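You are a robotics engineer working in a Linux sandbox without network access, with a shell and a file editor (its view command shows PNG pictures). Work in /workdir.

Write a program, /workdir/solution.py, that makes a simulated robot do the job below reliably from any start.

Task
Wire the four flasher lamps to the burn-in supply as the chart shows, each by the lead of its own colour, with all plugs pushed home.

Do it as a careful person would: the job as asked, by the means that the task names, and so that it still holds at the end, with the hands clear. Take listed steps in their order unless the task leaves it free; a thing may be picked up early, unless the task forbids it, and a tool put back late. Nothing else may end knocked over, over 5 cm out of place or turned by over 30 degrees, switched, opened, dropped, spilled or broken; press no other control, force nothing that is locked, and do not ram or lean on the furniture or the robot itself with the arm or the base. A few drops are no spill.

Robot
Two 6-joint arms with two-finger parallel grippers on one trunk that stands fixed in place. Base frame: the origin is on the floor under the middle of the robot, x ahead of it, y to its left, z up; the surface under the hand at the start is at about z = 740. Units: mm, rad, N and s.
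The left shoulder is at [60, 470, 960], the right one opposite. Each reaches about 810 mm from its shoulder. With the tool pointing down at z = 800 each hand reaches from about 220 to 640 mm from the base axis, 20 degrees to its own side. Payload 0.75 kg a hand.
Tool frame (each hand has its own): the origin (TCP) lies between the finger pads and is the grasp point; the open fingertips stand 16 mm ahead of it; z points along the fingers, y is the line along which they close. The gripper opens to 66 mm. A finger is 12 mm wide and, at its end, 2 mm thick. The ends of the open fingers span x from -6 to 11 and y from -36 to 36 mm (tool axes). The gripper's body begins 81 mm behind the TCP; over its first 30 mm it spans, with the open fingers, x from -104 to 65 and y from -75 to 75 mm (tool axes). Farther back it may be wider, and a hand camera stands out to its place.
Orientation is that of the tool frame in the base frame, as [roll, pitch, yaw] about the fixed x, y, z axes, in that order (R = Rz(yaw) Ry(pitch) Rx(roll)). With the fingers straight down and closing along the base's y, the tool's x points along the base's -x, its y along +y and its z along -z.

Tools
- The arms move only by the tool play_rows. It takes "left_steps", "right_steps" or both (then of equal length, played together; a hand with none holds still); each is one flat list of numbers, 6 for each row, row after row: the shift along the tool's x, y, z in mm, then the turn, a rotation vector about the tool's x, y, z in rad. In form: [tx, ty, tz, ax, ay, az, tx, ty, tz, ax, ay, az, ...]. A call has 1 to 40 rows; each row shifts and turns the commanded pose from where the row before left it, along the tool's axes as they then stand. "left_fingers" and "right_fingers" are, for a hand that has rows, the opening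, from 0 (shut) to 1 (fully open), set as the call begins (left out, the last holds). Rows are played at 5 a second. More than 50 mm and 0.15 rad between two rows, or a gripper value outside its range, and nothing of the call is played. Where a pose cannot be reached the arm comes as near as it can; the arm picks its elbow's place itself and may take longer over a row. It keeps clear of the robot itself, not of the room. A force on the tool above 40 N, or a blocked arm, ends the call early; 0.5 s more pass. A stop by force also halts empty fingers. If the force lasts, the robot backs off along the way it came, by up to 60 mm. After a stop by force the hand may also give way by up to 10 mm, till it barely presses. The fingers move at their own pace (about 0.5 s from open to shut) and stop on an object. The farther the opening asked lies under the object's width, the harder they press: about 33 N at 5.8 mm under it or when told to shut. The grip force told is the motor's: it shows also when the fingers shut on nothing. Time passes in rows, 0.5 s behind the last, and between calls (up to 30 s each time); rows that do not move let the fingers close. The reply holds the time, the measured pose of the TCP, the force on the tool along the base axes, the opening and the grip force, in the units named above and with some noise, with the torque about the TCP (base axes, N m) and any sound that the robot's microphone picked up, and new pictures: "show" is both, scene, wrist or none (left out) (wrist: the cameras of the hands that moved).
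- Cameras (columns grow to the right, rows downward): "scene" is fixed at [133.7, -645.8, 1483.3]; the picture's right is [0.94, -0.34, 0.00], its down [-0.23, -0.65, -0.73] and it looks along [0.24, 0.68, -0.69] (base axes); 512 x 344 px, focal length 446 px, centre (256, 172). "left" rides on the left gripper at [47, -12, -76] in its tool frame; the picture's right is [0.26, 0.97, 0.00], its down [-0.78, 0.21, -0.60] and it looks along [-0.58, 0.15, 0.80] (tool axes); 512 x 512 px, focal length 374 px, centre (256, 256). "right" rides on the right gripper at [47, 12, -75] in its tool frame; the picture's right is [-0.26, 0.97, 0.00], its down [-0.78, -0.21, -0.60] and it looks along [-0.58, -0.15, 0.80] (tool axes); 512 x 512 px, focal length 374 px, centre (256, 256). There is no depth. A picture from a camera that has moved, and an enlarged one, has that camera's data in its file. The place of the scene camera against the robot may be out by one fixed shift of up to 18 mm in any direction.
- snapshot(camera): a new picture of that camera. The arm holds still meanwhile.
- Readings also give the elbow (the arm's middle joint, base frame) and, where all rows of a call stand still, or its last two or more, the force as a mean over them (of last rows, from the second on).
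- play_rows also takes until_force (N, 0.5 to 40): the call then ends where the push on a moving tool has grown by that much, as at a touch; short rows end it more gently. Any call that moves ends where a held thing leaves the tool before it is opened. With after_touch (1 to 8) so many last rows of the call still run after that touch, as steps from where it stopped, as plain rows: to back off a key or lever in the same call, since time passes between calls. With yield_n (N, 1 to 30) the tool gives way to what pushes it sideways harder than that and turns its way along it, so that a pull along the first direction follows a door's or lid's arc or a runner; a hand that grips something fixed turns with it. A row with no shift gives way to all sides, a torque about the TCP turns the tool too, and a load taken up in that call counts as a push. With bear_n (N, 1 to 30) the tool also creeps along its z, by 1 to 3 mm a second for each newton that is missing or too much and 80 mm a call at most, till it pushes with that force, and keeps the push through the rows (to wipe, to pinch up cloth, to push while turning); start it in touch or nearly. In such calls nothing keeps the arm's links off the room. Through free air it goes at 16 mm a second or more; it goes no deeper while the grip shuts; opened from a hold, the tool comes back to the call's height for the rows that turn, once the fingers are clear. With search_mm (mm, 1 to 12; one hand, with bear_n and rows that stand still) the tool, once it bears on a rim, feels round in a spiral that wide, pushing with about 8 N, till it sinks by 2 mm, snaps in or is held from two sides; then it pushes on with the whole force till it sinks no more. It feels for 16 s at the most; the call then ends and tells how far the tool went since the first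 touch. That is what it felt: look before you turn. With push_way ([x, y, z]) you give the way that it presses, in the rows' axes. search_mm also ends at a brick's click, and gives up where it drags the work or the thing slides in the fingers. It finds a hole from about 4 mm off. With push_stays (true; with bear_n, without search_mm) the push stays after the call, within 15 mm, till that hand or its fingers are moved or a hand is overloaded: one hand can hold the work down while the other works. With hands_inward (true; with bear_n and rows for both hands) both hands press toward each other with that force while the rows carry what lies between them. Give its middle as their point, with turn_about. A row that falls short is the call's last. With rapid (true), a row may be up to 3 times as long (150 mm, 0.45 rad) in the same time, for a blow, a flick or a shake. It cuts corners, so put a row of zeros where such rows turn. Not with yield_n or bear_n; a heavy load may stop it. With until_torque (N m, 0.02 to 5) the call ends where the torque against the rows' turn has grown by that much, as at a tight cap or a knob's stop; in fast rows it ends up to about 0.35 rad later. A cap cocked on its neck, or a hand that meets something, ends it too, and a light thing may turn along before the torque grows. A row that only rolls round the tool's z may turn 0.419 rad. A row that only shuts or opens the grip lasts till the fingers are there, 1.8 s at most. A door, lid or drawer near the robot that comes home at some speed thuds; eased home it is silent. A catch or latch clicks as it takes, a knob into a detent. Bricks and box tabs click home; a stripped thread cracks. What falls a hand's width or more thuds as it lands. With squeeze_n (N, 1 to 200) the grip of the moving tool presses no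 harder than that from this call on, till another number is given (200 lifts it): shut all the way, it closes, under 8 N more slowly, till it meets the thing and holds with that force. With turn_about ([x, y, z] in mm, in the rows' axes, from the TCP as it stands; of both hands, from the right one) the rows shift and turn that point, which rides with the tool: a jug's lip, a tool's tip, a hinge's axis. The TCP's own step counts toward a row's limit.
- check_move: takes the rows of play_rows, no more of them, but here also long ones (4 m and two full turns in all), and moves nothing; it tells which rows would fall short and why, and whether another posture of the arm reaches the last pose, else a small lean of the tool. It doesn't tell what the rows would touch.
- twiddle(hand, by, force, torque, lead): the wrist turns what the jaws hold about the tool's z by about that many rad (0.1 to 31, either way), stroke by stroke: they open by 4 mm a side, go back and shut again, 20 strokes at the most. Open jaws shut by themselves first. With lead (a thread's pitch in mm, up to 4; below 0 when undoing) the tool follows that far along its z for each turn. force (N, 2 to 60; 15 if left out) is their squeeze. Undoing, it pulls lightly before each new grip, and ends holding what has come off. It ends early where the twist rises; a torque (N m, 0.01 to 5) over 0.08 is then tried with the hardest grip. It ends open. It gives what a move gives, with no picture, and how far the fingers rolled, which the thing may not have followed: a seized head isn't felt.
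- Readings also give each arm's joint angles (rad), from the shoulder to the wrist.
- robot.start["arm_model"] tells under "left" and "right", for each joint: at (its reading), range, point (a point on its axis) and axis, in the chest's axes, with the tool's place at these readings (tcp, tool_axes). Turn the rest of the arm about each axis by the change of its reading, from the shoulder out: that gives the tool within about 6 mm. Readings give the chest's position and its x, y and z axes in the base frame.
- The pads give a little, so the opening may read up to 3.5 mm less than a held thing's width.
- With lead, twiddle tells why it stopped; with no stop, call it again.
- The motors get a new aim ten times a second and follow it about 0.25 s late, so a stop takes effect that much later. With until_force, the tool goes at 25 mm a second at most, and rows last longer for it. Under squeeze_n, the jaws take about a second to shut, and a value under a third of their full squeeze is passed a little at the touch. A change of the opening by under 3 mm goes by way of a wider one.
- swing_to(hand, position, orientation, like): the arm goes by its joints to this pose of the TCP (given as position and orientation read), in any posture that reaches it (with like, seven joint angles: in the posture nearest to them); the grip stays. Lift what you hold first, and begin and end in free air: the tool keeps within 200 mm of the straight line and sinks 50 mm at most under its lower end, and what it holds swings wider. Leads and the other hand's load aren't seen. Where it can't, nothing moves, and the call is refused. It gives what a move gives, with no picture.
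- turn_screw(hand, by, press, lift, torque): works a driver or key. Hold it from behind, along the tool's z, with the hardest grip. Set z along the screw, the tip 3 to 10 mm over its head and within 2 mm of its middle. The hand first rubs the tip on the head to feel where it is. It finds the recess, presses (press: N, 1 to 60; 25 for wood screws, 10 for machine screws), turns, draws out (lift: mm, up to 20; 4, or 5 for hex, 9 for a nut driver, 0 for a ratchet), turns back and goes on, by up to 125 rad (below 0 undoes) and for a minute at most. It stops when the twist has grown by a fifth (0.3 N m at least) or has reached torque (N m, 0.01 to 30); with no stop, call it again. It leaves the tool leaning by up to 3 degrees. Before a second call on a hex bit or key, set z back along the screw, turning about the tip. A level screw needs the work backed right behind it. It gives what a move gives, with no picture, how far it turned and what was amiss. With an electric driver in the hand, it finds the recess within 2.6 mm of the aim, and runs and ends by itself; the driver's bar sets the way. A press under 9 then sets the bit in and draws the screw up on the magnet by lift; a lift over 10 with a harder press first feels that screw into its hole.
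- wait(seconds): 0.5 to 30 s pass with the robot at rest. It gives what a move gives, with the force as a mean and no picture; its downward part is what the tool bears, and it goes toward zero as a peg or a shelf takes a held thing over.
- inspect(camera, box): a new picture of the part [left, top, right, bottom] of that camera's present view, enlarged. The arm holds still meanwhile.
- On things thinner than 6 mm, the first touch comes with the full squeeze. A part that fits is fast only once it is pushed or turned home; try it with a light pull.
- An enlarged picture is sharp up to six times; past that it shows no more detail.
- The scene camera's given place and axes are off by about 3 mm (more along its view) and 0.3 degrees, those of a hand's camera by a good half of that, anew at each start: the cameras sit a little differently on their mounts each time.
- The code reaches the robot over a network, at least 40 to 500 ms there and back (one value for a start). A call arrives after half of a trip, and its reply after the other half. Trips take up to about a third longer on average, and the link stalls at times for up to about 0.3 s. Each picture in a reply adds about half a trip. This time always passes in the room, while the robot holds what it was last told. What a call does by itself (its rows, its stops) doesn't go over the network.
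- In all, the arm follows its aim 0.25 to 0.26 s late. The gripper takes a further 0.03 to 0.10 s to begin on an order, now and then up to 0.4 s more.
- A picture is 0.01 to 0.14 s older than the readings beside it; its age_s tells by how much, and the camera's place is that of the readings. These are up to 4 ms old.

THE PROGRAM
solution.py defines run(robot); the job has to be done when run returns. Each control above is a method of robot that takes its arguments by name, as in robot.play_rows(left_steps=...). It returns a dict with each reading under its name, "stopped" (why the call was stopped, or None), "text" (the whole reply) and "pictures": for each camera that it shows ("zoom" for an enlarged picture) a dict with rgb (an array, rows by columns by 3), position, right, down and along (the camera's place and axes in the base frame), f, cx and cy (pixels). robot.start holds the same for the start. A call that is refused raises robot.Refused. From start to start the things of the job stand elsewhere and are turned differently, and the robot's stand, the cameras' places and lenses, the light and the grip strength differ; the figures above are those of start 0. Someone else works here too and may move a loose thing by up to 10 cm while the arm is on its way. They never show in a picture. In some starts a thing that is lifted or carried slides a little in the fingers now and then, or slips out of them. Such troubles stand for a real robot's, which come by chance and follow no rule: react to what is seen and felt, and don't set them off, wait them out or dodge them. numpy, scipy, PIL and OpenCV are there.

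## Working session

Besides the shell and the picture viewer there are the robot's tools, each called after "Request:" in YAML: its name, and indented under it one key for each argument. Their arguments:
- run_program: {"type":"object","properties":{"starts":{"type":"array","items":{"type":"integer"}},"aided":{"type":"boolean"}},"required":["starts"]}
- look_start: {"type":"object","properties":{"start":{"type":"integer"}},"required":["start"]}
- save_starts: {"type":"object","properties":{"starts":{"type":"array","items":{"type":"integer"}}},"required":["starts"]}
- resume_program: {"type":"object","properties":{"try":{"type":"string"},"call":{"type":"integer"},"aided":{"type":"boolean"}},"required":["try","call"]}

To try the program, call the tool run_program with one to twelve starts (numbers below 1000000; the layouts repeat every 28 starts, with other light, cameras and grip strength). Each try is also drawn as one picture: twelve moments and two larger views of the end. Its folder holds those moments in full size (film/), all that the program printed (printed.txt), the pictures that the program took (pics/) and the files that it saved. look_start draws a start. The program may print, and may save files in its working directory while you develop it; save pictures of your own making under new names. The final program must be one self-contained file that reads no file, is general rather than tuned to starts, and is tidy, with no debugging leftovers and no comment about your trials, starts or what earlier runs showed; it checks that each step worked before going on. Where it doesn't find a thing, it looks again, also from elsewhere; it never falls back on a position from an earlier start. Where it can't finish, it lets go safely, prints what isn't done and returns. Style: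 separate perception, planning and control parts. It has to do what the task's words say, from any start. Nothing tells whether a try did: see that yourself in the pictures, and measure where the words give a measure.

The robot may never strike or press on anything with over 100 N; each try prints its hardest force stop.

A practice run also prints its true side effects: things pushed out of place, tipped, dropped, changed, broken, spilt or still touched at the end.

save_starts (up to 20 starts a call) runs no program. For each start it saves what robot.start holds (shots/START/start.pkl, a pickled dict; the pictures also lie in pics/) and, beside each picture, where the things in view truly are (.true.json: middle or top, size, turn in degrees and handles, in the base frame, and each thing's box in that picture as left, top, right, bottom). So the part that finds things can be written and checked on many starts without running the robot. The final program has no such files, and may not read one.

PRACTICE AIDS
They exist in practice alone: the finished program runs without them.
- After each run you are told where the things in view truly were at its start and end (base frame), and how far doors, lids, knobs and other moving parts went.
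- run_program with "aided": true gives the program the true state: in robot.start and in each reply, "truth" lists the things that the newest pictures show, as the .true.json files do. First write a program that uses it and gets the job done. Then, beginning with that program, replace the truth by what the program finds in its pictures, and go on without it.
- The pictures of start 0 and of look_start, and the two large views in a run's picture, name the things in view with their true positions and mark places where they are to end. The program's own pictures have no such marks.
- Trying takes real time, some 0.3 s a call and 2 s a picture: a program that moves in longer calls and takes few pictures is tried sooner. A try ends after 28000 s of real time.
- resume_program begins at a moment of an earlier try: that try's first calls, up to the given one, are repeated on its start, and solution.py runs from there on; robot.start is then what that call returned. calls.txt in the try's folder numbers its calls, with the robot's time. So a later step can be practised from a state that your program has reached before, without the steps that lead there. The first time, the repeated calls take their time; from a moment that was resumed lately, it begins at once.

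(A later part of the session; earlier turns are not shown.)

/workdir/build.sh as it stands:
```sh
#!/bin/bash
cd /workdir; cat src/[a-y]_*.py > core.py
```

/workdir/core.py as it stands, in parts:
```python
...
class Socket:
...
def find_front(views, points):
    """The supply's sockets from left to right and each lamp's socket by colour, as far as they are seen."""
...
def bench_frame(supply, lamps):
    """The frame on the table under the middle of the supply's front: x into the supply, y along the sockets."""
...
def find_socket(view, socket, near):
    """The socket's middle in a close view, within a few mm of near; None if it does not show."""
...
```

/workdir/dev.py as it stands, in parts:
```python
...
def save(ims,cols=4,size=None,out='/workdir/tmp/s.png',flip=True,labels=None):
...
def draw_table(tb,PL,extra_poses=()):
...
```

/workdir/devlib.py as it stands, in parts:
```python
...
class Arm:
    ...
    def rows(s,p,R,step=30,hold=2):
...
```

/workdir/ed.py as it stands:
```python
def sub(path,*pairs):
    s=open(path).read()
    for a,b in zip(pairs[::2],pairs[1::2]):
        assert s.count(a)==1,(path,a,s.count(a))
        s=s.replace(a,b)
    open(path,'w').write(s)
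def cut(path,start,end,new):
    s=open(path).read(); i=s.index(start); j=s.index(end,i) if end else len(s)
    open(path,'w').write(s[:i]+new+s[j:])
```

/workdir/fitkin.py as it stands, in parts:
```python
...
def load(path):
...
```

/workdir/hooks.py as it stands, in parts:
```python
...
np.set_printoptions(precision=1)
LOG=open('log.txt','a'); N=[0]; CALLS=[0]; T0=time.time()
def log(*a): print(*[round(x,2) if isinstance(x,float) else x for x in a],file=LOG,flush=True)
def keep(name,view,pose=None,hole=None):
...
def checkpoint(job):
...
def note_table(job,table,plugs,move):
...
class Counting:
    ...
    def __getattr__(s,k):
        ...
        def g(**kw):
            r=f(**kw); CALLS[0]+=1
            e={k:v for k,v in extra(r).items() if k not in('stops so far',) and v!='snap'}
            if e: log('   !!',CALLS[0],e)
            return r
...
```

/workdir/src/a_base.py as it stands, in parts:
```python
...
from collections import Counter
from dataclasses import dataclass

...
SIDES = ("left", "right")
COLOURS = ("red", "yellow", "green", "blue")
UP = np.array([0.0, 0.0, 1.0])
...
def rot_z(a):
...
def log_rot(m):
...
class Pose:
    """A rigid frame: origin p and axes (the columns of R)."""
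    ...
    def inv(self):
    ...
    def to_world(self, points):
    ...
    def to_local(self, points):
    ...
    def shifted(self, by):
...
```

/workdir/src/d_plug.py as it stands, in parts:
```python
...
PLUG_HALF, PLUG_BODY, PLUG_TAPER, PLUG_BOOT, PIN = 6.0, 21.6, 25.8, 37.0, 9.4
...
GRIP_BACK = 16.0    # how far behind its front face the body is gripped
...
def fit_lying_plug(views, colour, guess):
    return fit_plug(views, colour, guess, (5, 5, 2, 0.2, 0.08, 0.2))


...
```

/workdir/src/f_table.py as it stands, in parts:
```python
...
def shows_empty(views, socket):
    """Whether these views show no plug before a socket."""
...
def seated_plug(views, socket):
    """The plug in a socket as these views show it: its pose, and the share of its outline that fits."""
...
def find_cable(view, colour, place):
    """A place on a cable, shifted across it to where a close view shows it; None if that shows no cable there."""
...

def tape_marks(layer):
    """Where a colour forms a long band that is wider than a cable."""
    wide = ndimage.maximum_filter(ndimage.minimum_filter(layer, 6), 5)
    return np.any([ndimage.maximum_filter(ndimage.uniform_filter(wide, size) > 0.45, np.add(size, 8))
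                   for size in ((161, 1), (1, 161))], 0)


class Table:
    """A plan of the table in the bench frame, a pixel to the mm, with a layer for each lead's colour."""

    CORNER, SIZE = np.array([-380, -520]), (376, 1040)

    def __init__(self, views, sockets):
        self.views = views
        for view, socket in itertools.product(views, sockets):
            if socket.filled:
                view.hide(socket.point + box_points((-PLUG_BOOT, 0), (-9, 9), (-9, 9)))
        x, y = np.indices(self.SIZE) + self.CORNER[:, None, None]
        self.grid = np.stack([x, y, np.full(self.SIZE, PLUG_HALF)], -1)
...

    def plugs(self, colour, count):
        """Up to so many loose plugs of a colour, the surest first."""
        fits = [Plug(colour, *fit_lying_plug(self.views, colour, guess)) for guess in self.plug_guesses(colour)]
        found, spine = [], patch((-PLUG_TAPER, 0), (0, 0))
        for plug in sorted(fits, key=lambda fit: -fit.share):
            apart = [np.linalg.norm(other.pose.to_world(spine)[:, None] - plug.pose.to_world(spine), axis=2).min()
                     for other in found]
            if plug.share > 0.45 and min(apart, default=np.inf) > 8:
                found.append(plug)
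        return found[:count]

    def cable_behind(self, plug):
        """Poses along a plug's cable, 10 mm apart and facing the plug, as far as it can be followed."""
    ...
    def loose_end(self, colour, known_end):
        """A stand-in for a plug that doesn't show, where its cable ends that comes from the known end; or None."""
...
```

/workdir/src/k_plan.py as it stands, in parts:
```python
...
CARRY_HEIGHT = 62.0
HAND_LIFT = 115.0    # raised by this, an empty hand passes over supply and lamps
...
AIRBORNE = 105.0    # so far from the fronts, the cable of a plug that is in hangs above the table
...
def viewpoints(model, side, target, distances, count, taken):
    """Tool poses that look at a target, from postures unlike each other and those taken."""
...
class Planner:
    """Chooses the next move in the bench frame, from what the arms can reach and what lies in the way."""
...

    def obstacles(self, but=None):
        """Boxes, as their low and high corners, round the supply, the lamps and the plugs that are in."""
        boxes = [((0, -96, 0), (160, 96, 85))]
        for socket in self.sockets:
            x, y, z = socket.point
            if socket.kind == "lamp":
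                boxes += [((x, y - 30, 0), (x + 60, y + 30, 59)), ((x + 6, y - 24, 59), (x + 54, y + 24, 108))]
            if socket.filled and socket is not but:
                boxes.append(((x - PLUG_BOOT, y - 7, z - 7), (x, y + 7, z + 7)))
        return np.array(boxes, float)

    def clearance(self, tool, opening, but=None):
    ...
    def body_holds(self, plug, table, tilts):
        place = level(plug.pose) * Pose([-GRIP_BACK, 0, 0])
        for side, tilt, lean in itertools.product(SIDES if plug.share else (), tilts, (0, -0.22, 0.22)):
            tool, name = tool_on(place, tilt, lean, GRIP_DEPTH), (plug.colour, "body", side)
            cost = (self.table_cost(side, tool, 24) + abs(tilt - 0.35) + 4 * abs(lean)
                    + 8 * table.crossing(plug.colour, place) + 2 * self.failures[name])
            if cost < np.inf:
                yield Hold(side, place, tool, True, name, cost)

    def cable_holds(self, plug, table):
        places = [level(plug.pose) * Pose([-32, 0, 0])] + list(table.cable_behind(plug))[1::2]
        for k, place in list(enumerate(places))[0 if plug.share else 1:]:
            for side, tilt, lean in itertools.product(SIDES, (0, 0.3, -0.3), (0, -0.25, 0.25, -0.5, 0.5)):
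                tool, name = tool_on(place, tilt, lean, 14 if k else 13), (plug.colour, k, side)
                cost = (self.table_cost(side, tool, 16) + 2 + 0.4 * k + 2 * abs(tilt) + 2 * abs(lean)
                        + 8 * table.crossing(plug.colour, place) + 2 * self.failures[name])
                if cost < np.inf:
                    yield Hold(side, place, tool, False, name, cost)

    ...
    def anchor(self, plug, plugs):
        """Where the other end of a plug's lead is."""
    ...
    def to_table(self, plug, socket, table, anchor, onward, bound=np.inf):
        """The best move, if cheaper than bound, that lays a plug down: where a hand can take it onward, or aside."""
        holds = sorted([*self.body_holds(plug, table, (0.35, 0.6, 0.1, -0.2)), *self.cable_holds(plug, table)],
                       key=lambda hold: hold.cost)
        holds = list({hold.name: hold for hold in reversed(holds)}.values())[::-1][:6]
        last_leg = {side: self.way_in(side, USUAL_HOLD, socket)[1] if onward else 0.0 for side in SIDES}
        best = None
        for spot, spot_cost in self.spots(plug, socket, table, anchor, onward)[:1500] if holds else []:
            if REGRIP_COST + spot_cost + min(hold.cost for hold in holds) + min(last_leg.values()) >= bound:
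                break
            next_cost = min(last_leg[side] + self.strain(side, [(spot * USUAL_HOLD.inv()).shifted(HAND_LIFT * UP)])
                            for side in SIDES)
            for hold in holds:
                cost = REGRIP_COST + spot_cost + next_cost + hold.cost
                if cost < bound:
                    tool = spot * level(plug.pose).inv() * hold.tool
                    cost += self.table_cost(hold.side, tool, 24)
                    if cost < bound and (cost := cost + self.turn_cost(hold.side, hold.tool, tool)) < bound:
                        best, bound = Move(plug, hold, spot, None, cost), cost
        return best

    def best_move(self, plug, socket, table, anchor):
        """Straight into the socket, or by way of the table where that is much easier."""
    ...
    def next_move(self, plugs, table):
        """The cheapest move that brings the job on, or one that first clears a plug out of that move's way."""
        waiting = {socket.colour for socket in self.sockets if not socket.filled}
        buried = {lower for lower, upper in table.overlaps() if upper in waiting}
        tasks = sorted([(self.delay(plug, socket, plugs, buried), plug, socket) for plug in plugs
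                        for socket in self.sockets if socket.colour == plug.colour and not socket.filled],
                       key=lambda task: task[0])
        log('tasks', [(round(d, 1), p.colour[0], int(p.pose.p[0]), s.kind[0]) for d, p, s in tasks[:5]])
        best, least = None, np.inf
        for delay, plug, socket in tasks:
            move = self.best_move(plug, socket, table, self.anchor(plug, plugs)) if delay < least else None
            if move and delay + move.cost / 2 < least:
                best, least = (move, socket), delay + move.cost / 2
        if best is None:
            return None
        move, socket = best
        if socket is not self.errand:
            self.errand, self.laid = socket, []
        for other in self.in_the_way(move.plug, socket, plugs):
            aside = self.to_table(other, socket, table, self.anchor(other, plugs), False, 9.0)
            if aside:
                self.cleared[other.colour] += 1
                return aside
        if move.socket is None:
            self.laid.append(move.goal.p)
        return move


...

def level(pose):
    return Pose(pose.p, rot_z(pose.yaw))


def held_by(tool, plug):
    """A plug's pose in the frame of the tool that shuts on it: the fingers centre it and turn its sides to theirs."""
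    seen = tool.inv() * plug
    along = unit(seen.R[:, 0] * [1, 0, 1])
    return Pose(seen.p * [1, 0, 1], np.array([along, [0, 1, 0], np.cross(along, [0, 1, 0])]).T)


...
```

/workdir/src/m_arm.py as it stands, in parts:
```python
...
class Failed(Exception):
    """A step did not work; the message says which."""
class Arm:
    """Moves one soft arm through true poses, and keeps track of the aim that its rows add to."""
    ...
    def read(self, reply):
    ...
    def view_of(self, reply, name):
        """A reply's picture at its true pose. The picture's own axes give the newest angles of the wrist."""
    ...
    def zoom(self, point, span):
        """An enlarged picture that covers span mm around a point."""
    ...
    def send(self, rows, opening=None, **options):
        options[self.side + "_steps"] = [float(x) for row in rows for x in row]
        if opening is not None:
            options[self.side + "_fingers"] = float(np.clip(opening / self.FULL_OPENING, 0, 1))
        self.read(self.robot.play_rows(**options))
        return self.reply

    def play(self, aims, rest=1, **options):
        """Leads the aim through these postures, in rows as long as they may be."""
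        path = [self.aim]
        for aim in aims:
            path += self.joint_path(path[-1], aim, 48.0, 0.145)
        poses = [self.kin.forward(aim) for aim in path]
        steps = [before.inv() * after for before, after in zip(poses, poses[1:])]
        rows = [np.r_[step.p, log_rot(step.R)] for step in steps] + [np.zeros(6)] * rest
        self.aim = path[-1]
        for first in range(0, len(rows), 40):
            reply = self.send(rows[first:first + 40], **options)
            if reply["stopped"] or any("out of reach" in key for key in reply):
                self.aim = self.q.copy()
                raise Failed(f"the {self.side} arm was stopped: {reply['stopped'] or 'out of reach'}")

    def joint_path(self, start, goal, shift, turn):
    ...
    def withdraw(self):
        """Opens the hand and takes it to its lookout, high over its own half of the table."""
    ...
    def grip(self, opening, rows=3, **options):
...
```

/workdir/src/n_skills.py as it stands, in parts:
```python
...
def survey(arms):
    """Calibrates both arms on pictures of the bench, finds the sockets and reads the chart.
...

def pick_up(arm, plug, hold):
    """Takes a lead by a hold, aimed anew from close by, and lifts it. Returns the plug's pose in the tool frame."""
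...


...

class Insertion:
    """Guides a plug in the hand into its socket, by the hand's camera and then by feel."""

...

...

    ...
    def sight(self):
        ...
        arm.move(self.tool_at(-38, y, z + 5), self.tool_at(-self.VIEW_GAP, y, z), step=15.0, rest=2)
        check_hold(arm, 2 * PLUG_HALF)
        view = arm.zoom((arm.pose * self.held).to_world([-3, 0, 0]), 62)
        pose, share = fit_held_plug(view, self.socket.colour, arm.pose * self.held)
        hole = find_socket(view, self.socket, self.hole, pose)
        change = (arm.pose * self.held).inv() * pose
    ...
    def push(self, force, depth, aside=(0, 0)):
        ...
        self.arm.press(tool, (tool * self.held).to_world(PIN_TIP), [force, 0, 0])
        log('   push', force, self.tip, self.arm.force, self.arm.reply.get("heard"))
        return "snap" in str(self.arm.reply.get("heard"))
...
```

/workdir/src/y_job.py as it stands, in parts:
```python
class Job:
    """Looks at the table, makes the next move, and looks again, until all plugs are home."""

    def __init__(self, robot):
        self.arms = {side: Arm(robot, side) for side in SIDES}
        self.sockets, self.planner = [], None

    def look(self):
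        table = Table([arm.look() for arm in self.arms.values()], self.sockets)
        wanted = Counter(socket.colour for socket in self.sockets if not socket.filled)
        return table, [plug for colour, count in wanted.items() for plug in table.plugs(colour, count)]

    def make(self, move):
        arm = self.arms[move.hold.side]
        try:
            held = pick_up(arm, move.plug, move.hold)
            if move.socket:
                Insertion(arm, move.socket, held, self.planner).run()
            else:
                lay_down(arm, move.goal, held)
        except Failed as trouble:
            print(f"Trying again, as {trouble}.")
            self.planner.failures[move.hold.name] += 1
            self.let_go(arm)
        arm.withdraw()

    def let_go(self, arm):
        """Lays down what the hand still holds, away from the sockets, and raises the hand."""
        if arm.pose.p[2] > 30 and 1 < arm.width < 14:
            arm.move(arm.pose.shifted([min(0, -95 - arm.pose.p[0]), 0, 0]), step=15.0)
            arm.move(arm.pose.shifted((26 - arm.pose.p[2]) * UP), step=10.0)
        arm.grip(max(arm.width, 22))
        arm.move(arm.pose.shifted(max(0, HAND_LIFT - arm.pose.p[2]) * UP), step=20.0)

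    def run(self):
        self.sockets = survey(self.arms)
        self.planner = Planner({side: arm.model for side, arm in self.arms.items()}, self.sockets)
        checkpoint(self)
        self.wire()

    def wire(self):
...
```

```bash
cd /workdir; python - <<'EOF'
from ed import *
sub('src/d_plug.py','(5, 5, 2, 0.2, 0.08, 0.2)','(5, 5, 1.5, 0.25, 0.08, 0.2)')
sub('src/k_plan.py','place = level(plug.pose) * Pose([-GRIP_BACK, 0, 0])','place = place_on(plug.pose, GRIP_BACK)',
 'places = [level(plug.pose) * Pose([-32, 0, 0])]','places = [place_on(plug.pose, 32)]',
 '''def held_by(''','''def place_on(plug, back):
    """The level frame on the axis of a lying plug, so far behind its front face."""
    x, y, z = plug.to_world([-back, 0, 0])
    return Pose([x, y, max(z, PLUG_HALF - 1)], rot_z(plug.yaw))


def held_by(''',
 'tool = spot * level(plug.pose).inv() * hold.tool','tool = spot * place_on(plug.pose, 0).inv() * hold.tool',
 '''def level(pose):
    return Pose(pose.p, rot_z(pose.yaw))


''','')
sub('src/m_arm.py','''        self.read(self.robot.play_rows(**options))
        return self.reply
''','''        try:
            self.read(self.robot.play_rows(**options))
        except self.robot.Refused as refusal:
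            self.aim = self.q.copy()
            raise Failed(f"a move of the {self.side} arm was refused: {refusal}") from None
        if self.reply["stopped"] or any("out of reach" in key for key in self.reply):
            self.aim = self.q.copy()
            log('STOP', self.pose.p, self.force, self.width)
            raise Failed(f"the {self.side} arm was stopped: {self.reply['stopped'] or 'out of reach'}")
''','''            reply = self.send(rows[first:first + 40], **options)
            if reply["stopped"] or any("out of reach" in key for key in reply):
                self.aim = self.q.copy()
                raise Failed(f"the {self.side} arm was stopped: {reply['stopped'] or 'out of reach'}")
''','''            self.send(rows[first:first + 40], **options)
''')
cut('src/n_skills.py','def pick_up','class Insertion','''BODY_WIDTHS = (9.0, 14.2)    # what the opening reads on a plug, held by its sides or askew
LEAST_WIDTH = 0.8    # under this, the fingers hold not even a cable


class NotThere(Failed):
    """A close look did not show what the look from afar had shown."""


def pick_up(arm, plug, hold, planner):
    """Takes a lead by a hold, aimed anew from close by, and lifts it. Returns the plug's pose in the tool frame."""
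    opening = 24 if hold.on_body else 16
    roomy = min(planner.clearance(hold.tool.shifted(height * UP), 40) for height in (48, 70, 95)) > 3
    arm.move(hold.tool.shifted(HAND_LIFT * UP), hold.tool.shifted(48 * UP), opening=40 if roomy else opening, rest=2)
    view = arm.zoom(hold.place.p, 80)
    if hold.on_body:
        pose, share = fit_lying_plug([view], plug.colour, plug.pose.shifted(max(0, PLUG_HALF - plug.pose.p[2]) * UP))
        place = place_on(pose, GRIP_BACK) if share > 0.4 else None
        log('hover', share, plug.pose.to_local(pose.p), pose.p[2], log_rot(pose.R.T @ rot_z(pose.yaw)) * 57.3)
    else:
        pose, place = None, find_cable(view, plug.colour, hold.place)
        log('hover cable', place and hold.place.to_local(place.p))
    keep('hover', view, pose)
    if place is None:
        raise NotThere(f"the {plug.colour} lead is not where it was seen")
    tool = place * hold.place.inv() * hold.tool
    arm.move(tool.shifted(18 * UP), opening=opening, step=15.0)
    arm.move(tool.shifted(9 * UP))
    arm.move(tool, step=5.0)
    if np.linalg.norm(arm.pose.p - tool.p) > 2:
        log('again', tool.to_local(arm.pose.p))
        arm.move(tool)
    miss = tool.to_local(arm.pose.p)
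    width = arm.grip(0)
    log('grip', miss, width)
    if not (BODY_WIDTHS[0] if hold.on_body else LEAST_WIDTH) < width < BODY_WIDTHS[1]:
        raise Failed(f"the fingers shut to {width:.1f} mm, which is not the {plug.colour} lead")
    held = held_by(arm.pose, pose) if hold.on_body else hold.tool.inv() * place_on(plug.pose, 0)
    arm.move(arm.pose.shifted(12 * UP), arm.pose.shifted([min(0, -70 - arm.pose.p[0]), 0, CARRY_HEIGHT - PLUG_HALF]),
             step=14.0)
    check_hold(arm, BODY_WIDTHS[0] if hold.on_body else LEAST_WIDTH)
    return held


def check_hold(arm, least):
    if arm.width < least:
        raise Failed(f"the lead slipped in the {arm.side} hand")


def lay_down(arm, spot, held):
    """Brings what the hand holds to a pose on the table, and lets go there.

    A plug that hangs by its cable is drawn backward on its way down, so that it lies stretched out.
    """
    tool = spot * held.inv()
    ahead = spot.R[:, 0] * (arm.width < BODY_WIDTHS[0]) * min(0.5 * held.p[:2] @ held.p[:2] ** 0 * 0 + 20, 20)
    arm.move(tool.shifted((CARRY_HEIGHT - PLUG_HALF) * UP + ahead), step=22.0)
    check_hold(arm, LEAST_WIDTH)
    arm.move(tool.shifted(14 * UP + ahead / 2), step=15.0)
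    arm.move(tool.shifted(2 * UP), step=6.0)
    arm.grip(22)
    arm.move(tool.shifted(30 * UP), tool.shifted(HAND_LIFT * UP))


def let_go(arm):
    """Lays down what the hand still holds, away from the sockets, and raises the hand."""
    with suppress(Failed):
        if arm.pose.p[2] > 35 and LEAST_WIDTH < arm.width < BODY_WIDTHS[1]:
            arm.move(arm.pose.shifted([min(0, -AIRBORNE - 25 - arm.pose.p[0]), 0, 0]), step=12.0)
            arm.move(arm.pose.shifted(min(0, (28 if arm.width > BODY_WIDTHS[0] else 50) - arm.pose.p[2]) * UP), step=8.0)
    with suppress(Failed):
        arm.grip(max(arm.width, 20))
        arm.move(arm.pose.shifted(max(0, HAND_LIFT - arm.pose.p[2]) * UP), step=20.0)


'''.replace("min(0.5 * held.p[:2] @ held.p[:2] ** 0 * 0 + 20, 20)","20"))
sub('src/a_base.py','from dataclasses','from contextlib import suppress\nfrom dataclasses')
sub('src/n_skills.py','check_hold(arm, 2 * PLUG_HALF)','check_hold(arm, BODY_WIDTHS[0])',
 'self.socket.colour, arm.pose * self.held)\n','self.socket.colour, arm.pose * self.held, askew=arm.width > 11.9)\n',
 'find_socket(view, self.socket, self.hole, pose)','find_socket(view, self.socket, self.hole)',
 "log('   push', force, self.tip, self.arm.force, self.arm.reply.get(\"heard\"))","log('   push', force, self.tip, round(self.arm.force[0]), self.arm.reply.get(\"heard\") or '')")
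open('src/y_job.py','w').write('''class Job:
    """Looks at the table, makes the next move, and looks again, until all plugs are home."""

    MOST_MOVES = 45

    def __init__(self, robot):
        self.arms = {side: Arm(robot, side) for side in SIDES}
        self.sockets, self.planner = [], None
        self.phantoms = []    # plugs that were not there at a close look

    @property
    def open_sockets(self):
        return [socket for socket in self.sockets if not socket.filled]

    def closer_views(self):
        """Pictures of the table from nearer and from other sides than the lookouts."""
        views = []
        for side, arm in self.arms.items():
            target = np.array([-140, 90 if side == "left" else -90, 0])
            for pose in viewpoints(arm.model, side, target, (230, 280), 2, [arm.lookout]):
                arm.move(pose, step=42.0, rest=2, show="wrist")
                views.append(arm.view_of(arm.reply, side))
            arm.withdraw()
        return views

    def find_plugs(self, table):
        wanted = Counter(socket.colour for socket in self.open_sockets)
        return [plug for colour, count in wanted.items() for plug in table.plugs(colour, count, self.phantoms)]

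    def look(self, closely):
        """The table and the loose plugs on it; one that stays hidden is stood for by the end of its cable."""
        views = [arm.look() for arm in self.arms.values()]
        for socket in self.sockets:
            if socket.filled and shows_empty(views, socket):
                print(f"The plug has come out of {socket}.")
                socket.filled = False
        table = Table(views, self.sockets)
        plugs = self.find_plugs(table)
        if closely or len(plugs) < len(self.open_sockets):
            table = Table(views + self.closer_views(), self.sockets)
            plugs = self.find_plugs(table)
        for colour in Counter(s.colour for s in self.open_sockets) - Counter(plug.colour for plug in plugs):
            ends = [plug.pose for plug in plugs if plug.colour == colour]
            ends += [Pose(socket.point) for socket in self.sockets if socket.colour == colour and socket.filled]
            stand_in = table.loose_end(colour, ends[0].to_world([-PLUG_BOOT - 8, 0, 0]) if ends else None)
            plugs += [stand_in] if stand_in else []
        return table, plugs

    def make(self, move):
        arm, colour = self.arms[move.hold.side], move.plug.colour
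        try:
            held = pick_up(arm, move.plug, move.hold, self.planner)
            if move.socket:
                Insertion(arm, move.socket, held, self.planner).run()
            else:
                lay_down(arm, move.goal, held)
            self.planner.forget_failures(colour)
            self.phantoms = [plug for plug in self.phantoms if plug.colour != colour]
        except Failed as trouble:
            print(f"Trying again, as {trouble}.")
            self.planner.failures[move.hold.name] += 1
            if isinstance(trouble, NotThere) and move.hold.on_body:
                self.phantoms.append(move.plug)
            let_go(arm)
        arm.withdraw()

    def wire(self):
        stuck = False
        for _ in range(self.MOST_MOVES):
            table, plugs = self.look(closely=stuck)
            move = self.planner.next_move(plugs, table)
            note_table(self, table, plugs, move)
            if not self.open_sockets or (stuck and move is None):
                break
            stuck = move is None
            if move:
                self.make(move)
        for socket in self.sockets:
            if socket.filled:
                views = [arm.zoom(socket.point - [15, 0, 0], 90) for arm in self.arms.values()]
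                pose, share = seated_plug(views, socket)
                log('seated', socket.colour, socket.kind, pose.p - socket.point, share)
                keep('seated', views[socket.point[1] < 0], pose)

    def run(self):
        self.sockets = survey(self.arms)
        self.planner = Planner({side: arm.model for side, arm in self.arms.items()}, self.sockets)
        checkpoint(self)
        self.wire()
        log('DONE', [str(s) for s in self.open_sockets])


''')
sub('src/k_plan.py','''    def obstacles(''','''    def forget_failures(self, colour):
        """Holds that failed are worth a new try once their lead lies differently."""
        self.failures = Counter({name: count for name, count in self.failures.items() if name[0] != colour})

    def obstacles(''')
sub('src/f_table.py','def plugs(self, colour, count):','def plugs(self, colour, count, phantoms):',
'"""Up to so many loose plugs of a colour, the surest first."""','"""Up to so many loose plugs of a colour, the surest first, but for those known as phantoms."""',
'for other in found]','for other in found + [other for other in phantoms if other.colour == colour]]')
sub('hooks.py',"if k not in('stops so far',) and v!='snap'}","if k not in('stops so far','taken') and 'times;' not in k and v!='snap'}",
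"            r=f(**kw); CALLS[0]+=1\n","            t=time.time(); r=f(**kw); CALLS[0]+=1; print(CALLS[0],k,round(time.time()-t,1),round(t-T0),r.get('time_s'),kw.get('show'),file=TIMES,flush=True)\n",
"LOG=open('log.txt','a');","TIMES=open('times.txt','a'); LOG=open('log.txt','a');")
EOF
./build.sh; cat > t_p.py <<'EOF'
from dev import *
import glob,core
core.log=lambda *a:print('   ',*a)
np.set_printoptions(precision=0)
def show(pl,PL,tb):
  t=time.time(); m=pl.next_move(PL,tb)
  print(round(time.time()-t,1),m.plug.colour,m.plug.pose.p,m.hold.name,m.socket,m.goal.p,round(m.goal.yaw*57.3),round(m.cost,1),'errand',pl.errand)
V,S,p0=pickle.load(open('runs/018_start0/k001_table.pkl','rb')); tb=Table(V,S); show(Planner(p0.models,S),[p for c in COLOURS for p in tb.plugs(c,2,[])],tb)
for path in sorted(glob.glob('runs/017*')):
  M,V,P,T=pickle.load(open(path+'/cal.pkl','rb'))
  su,la=find_front(V,P); B=bench_frame(su,la)
  for v in V: v.pose=B.inv()*v.pose
  for m in M.values(): m.base=B.inv()
  S=[Socket(k,c,B.to_local(p)) for c,sp in zip(('yellow','red','blue','green'),su) for k,p in (('supply',sp),('lamp',la[c]))]
  tb=Table([V[i] for i in (2,7,8,11,16,17)],[]); PL=[p for c in COLOURS for p in tb.plugs(c,2,[])]
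  print(path,len(PL),(~tb.unmarked[1]).sum()); show(Planner(M,S),PL,tb)
print([p.p for p in viewpoints(M['left'],'left',np.array([-140,90,0]),(230,280),2,[np.zeros(6)])])
EOF
python t_p.py
```

```text
    overlaps {'r<y': 6, 'r<g': 2, 'g<r': 47}
    tasks [(np.float64(3.2), 'y', -60, 's'), (np.float64(5.0), 'r', -104, 's'), (np.float64(6.8), 'b', -188, 'l'), (np.float64(7.6), 'g', -103, 's'), (np.float64(7.9), 'r', -148, 'l')]
0.8 yellow [-61.  10.   5.] ('yellow', 0, 'left') None [-131.   45.    6.] -80 5.8 errand the red lead's socket on the supply
runs/017_start1 8 4578
    overlaps {}
    tasks [(np.float64(2.4), 'r', -56, 's'), (np.float64(3.1), 'y', -82, 's'), (np.float64(4.6), 'y', -125, 'l'), (np.float64(4.6), 'r', -99, 'l'), (np.float64(8.4), 'r', -99, 's')]
0.5 red [-56. -30.   4.] ('red', 'body', 'right') the red lead's socket on the supply [ 0. 22. 35.] 0 1.5 errand the red lead's socket on the supply
runs/017_start12 8 4064
    overlaps {'y<b': 54}
    tasks [(np.float64(1.6), 'r', -23, 's'), (np.float64(3.8), 'r', -61, 'l'), (np.float64(6.0), 'b', -180, 'l'), (np.float64(7.6), 'r', -61, 's'), (np.float64(8.0), 'y', -119, 's')]
0.9 red [ -23. -110.    4.] ('red', 1, 'right') None [-131.  -45.    6.] 0 5.2 errand the red lead's socket on the supply
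runs/017_start18 8 2222
    overlaps {'r<y': 9, 'g<r': 10}
    tasks [(np.float64(2.0), 'y', -11, 's'), (np.float64(6.5), 'r', -60, 's'), (np.float64(7.6), 'b', -246, 'l'), (np.float64(8.0), 'y', -50, 's'), (np.float64(10.1), 'b', -204, 's')]
1.5 blue [-247.   39.    5.] ('blue', 'body', 'left') None [-183.  -45.    6.] 0 2.2 errand the blue lead's socket on the lamp
runs/017_start2 8 0
    overlaps {}
    tasks [(np.float64(2.0), 'g', -38, 's'), (np.float64(3.0), 'y', -50, 's'), (np.float64(4.2), 'g', -74, 'l'), (np.float64(4.3), 'r', -76, 's'), (np.float64(5.9), 'y', -86, 'l')]
0.5 green [-39.  24.   4.] ('green', 'body', 'left') the green lead's socket on the supply [  0. -66.  35.] 0 1.2 errand the green lead's socket on the supply
runs/017_start21 8 3888
    overlaps {}
    tasks [(np.float64(2.4), 'y', -57, 's'), (np.float64(2.8), 'r', -16, 's'), (np.float64(4.3), 'r', -56, 'l'), (np.float64(4.6), 'y', -102, 'l'), (np.float64(7.2), 'b', -204, 'l')]
0.8 yellow [-58.   7.   4.] ('yellow', 'body', 'left') the yellow lead's socket on the supply [ 0. 66. 35.] 0 1.2 errand the yellow lead's socket on the supply
runs/017_start22 8 3915
    overlaps {}
    tasks [(np.float64(1.8), 'y', -31, 's'), (np.float64(2.4), 'r', -26, 's'), (np.float64(3.2), 'r', -68, 'l'), (np.float64(3.3), 'y', -68, 'l'), (np.float64(7.7), 'r', -68, 's')]
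1.6 red [-68.   9.   4.] ('red', 'body', 'right') None [-118.   15.    6.] 0 2.2 errand the red lead's socket on the supply
runs/017_start23 8 5428
    overlaps {}
    tasks [(np.float64(2.9), 'r', -76, 's'), (np.float64(3.2), 'y', -89, 's'), (np.float64(4.7), 'y', -133, 'l'), (np.float64(5.8), 'r', -120, 'l'), (np.float64(8.3), 'b', -218, 'l')]
0.5 red [-77.   7.   4.] ('red', 'body', 'right') the red lead's socket on the supply [-0. 22. 35.] 0 1.5 errand the red lead's socket on the supply
runs/017_start5 8 0
    overlaps {}
    tasks [(np.float64(2.3), 'g', -52, 's'), (np.float64(3.0), 'y', -53, 's'), (np.float64(3.8), 'r', -54, 's'), (np.float64(5.2), 'g', -91, 'l'), (np.float64(6.0), 'r', -98, 'l')]
0.5 green [-52.  33.   4.] ('green', 'body', 'right') the green lead's socket on the supply [ -0. -66.  35.] 0 0.8 errand the green lead's socket on the supply
[array([-230.,   26.,  154.]), array([-168.,  226.,  129.])]
```

```bash
cd /workdir; cat > t_q.py <<'EOF'
from dev import *
import glob,core
core.log=lambda *a:print('   ',*a)
np.set_printoptions(precision=0)
ims=[]
for path in ('runs/017_start2','runs/017_start18'):
  M,V,P,T=pickle.load(open(path+'/cal.pkl','rb'))
  su,la=find_front(V,P); B=bench_frame(su,la)
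  for v in V: v.pose=B.inv()*v.pose
  for m in M.values(): m.base=B.inv()
  S=[Socket(k,c,B.to_local(p)) for c,sp in zip(('yellow','red','blue','green'),su) for k,p in (('supply',sp),('lamp',la[c]))]
  tb=Table([V[i] for i in (2,7,8,11,16,17)],[]); PL=[p for c in COLOURS for p in tb.plugs(c,2,[])]
  ims.append(draw_table(tb,PL)); r=tb.layers['yellow'][150,800:900]; print(np.round(r[r>.02]*100))
pl=Planner(M,S); p=max(PL,key=lambda p:p.pose.p[0]); print(p.pose.p,p.pose.yaw)
print([(h.name,round(h.cost,1)) for h in pl.cable_holds(p,tb)],[c.p for c in tb.cable_behind(p)])
m=pl.best_move(p,S[0],tb,pl.anchor(p,PL)); print(m)
save(ims,1,flip=False)
EOF
python t_q.py
```

```text
[]
[]
[-12. 111.   5.] 1.59523460886833
[] []
None
```

View /workdir/tmp/s.png

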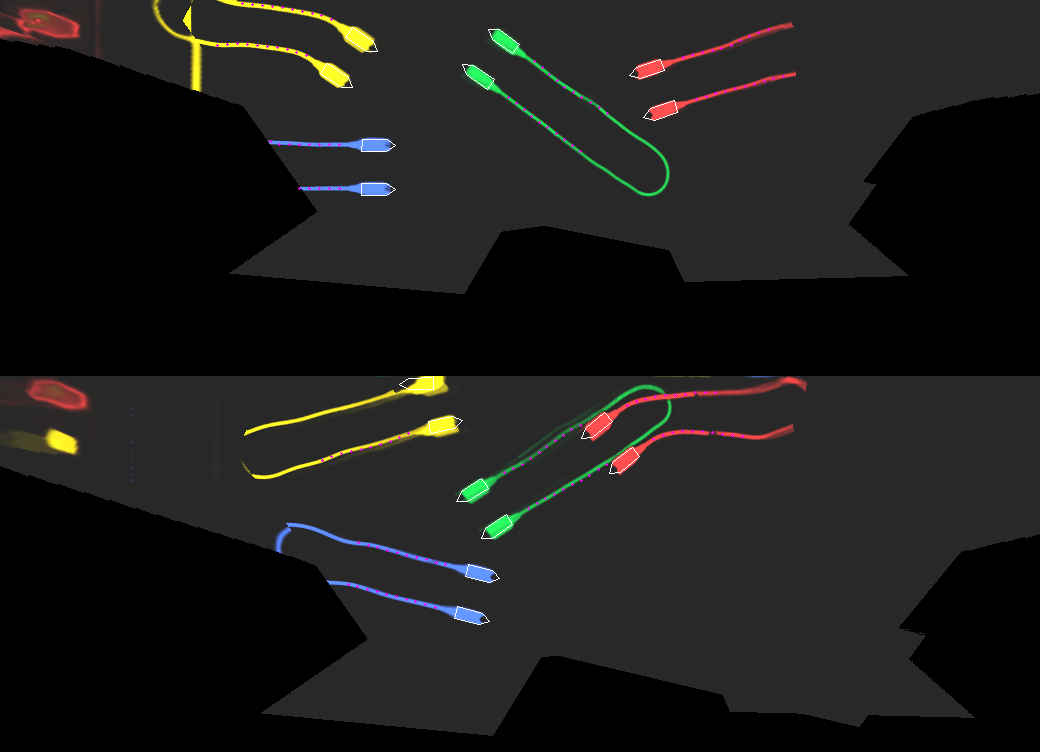

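```bash
cd /workdir; python - <<'EOF'
from ed import *
sub('src/f_table.py','(376, 1040)','(392, 1040)')
cut('src/f_table.py','def tape_marks','class Table','''def tape_marks(layer):
    """Where a colour forms a band across the table that is wider than a cable, as the tape round the bay does."""
    wide = ndimage.maximum_filter(ndimage.minimum_filter(layer, 6), 5)
    return ndimage.maximum_filter(ndimage.uniform_filter(wide, (161, 1)) > 0.45, (169, 9))


''')
sub('src/k_plan.py',"(round(d, 1), p.colour[0]","(round(float(d), 1), p.colour[0]")
EOF
./build.sh; python t_q.py
```

```text
[]
[]
[-7. 77.  4.] -1.3291913217251208
[(('yellow', 1, 'left'), 3.4), (('yellow', 2, 'left'), 3.9), (('yellow', 2, 'left'), np.float64(4.5)), (('yellow', 3, 'left'), 4.4), (('yellow', 3, 'left'), np.float64(5.8)), (('yellow', 4, 'left'), 5.0), (('yellow', 4, 'left'), np.float64(6.0)), (('yellow', 5, 'left'), np.float64(5.2)), (('yellow', 5, 'left'), 5.5), (('yellow', 5, 'left'), 5.6)] [array([-21., 122.,   2.]), array([-25., 131.,   2.]), array([-27., 141.,   2.]), array([-30., 151.,   2.]), array([-32., 160.,   2.]), array([-34., 170.,   2.]), array([-37., 180.,   2.]), array([-39., 189.,   2.]), array([-42., 199.,   2.]), array([-44., 209.,   2.])]
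Move(plug=Plug(colour='yellow', pose=<core.Pose object at 0x7fdf56248950>, share=0.9828159809112549), hold=Hold(side='left', place=<core.Pose object at 0x7fdf56227b30>, tool=<core.Pose object at 0x7fdf562268d0>, on_body=False, name=('yellow', 1, 'left'), cost=3.4), goal=<core.Pose object at 0x7fdf5624b5f0>, socket=None, cost=np.float64(5.6178427683435395))
```

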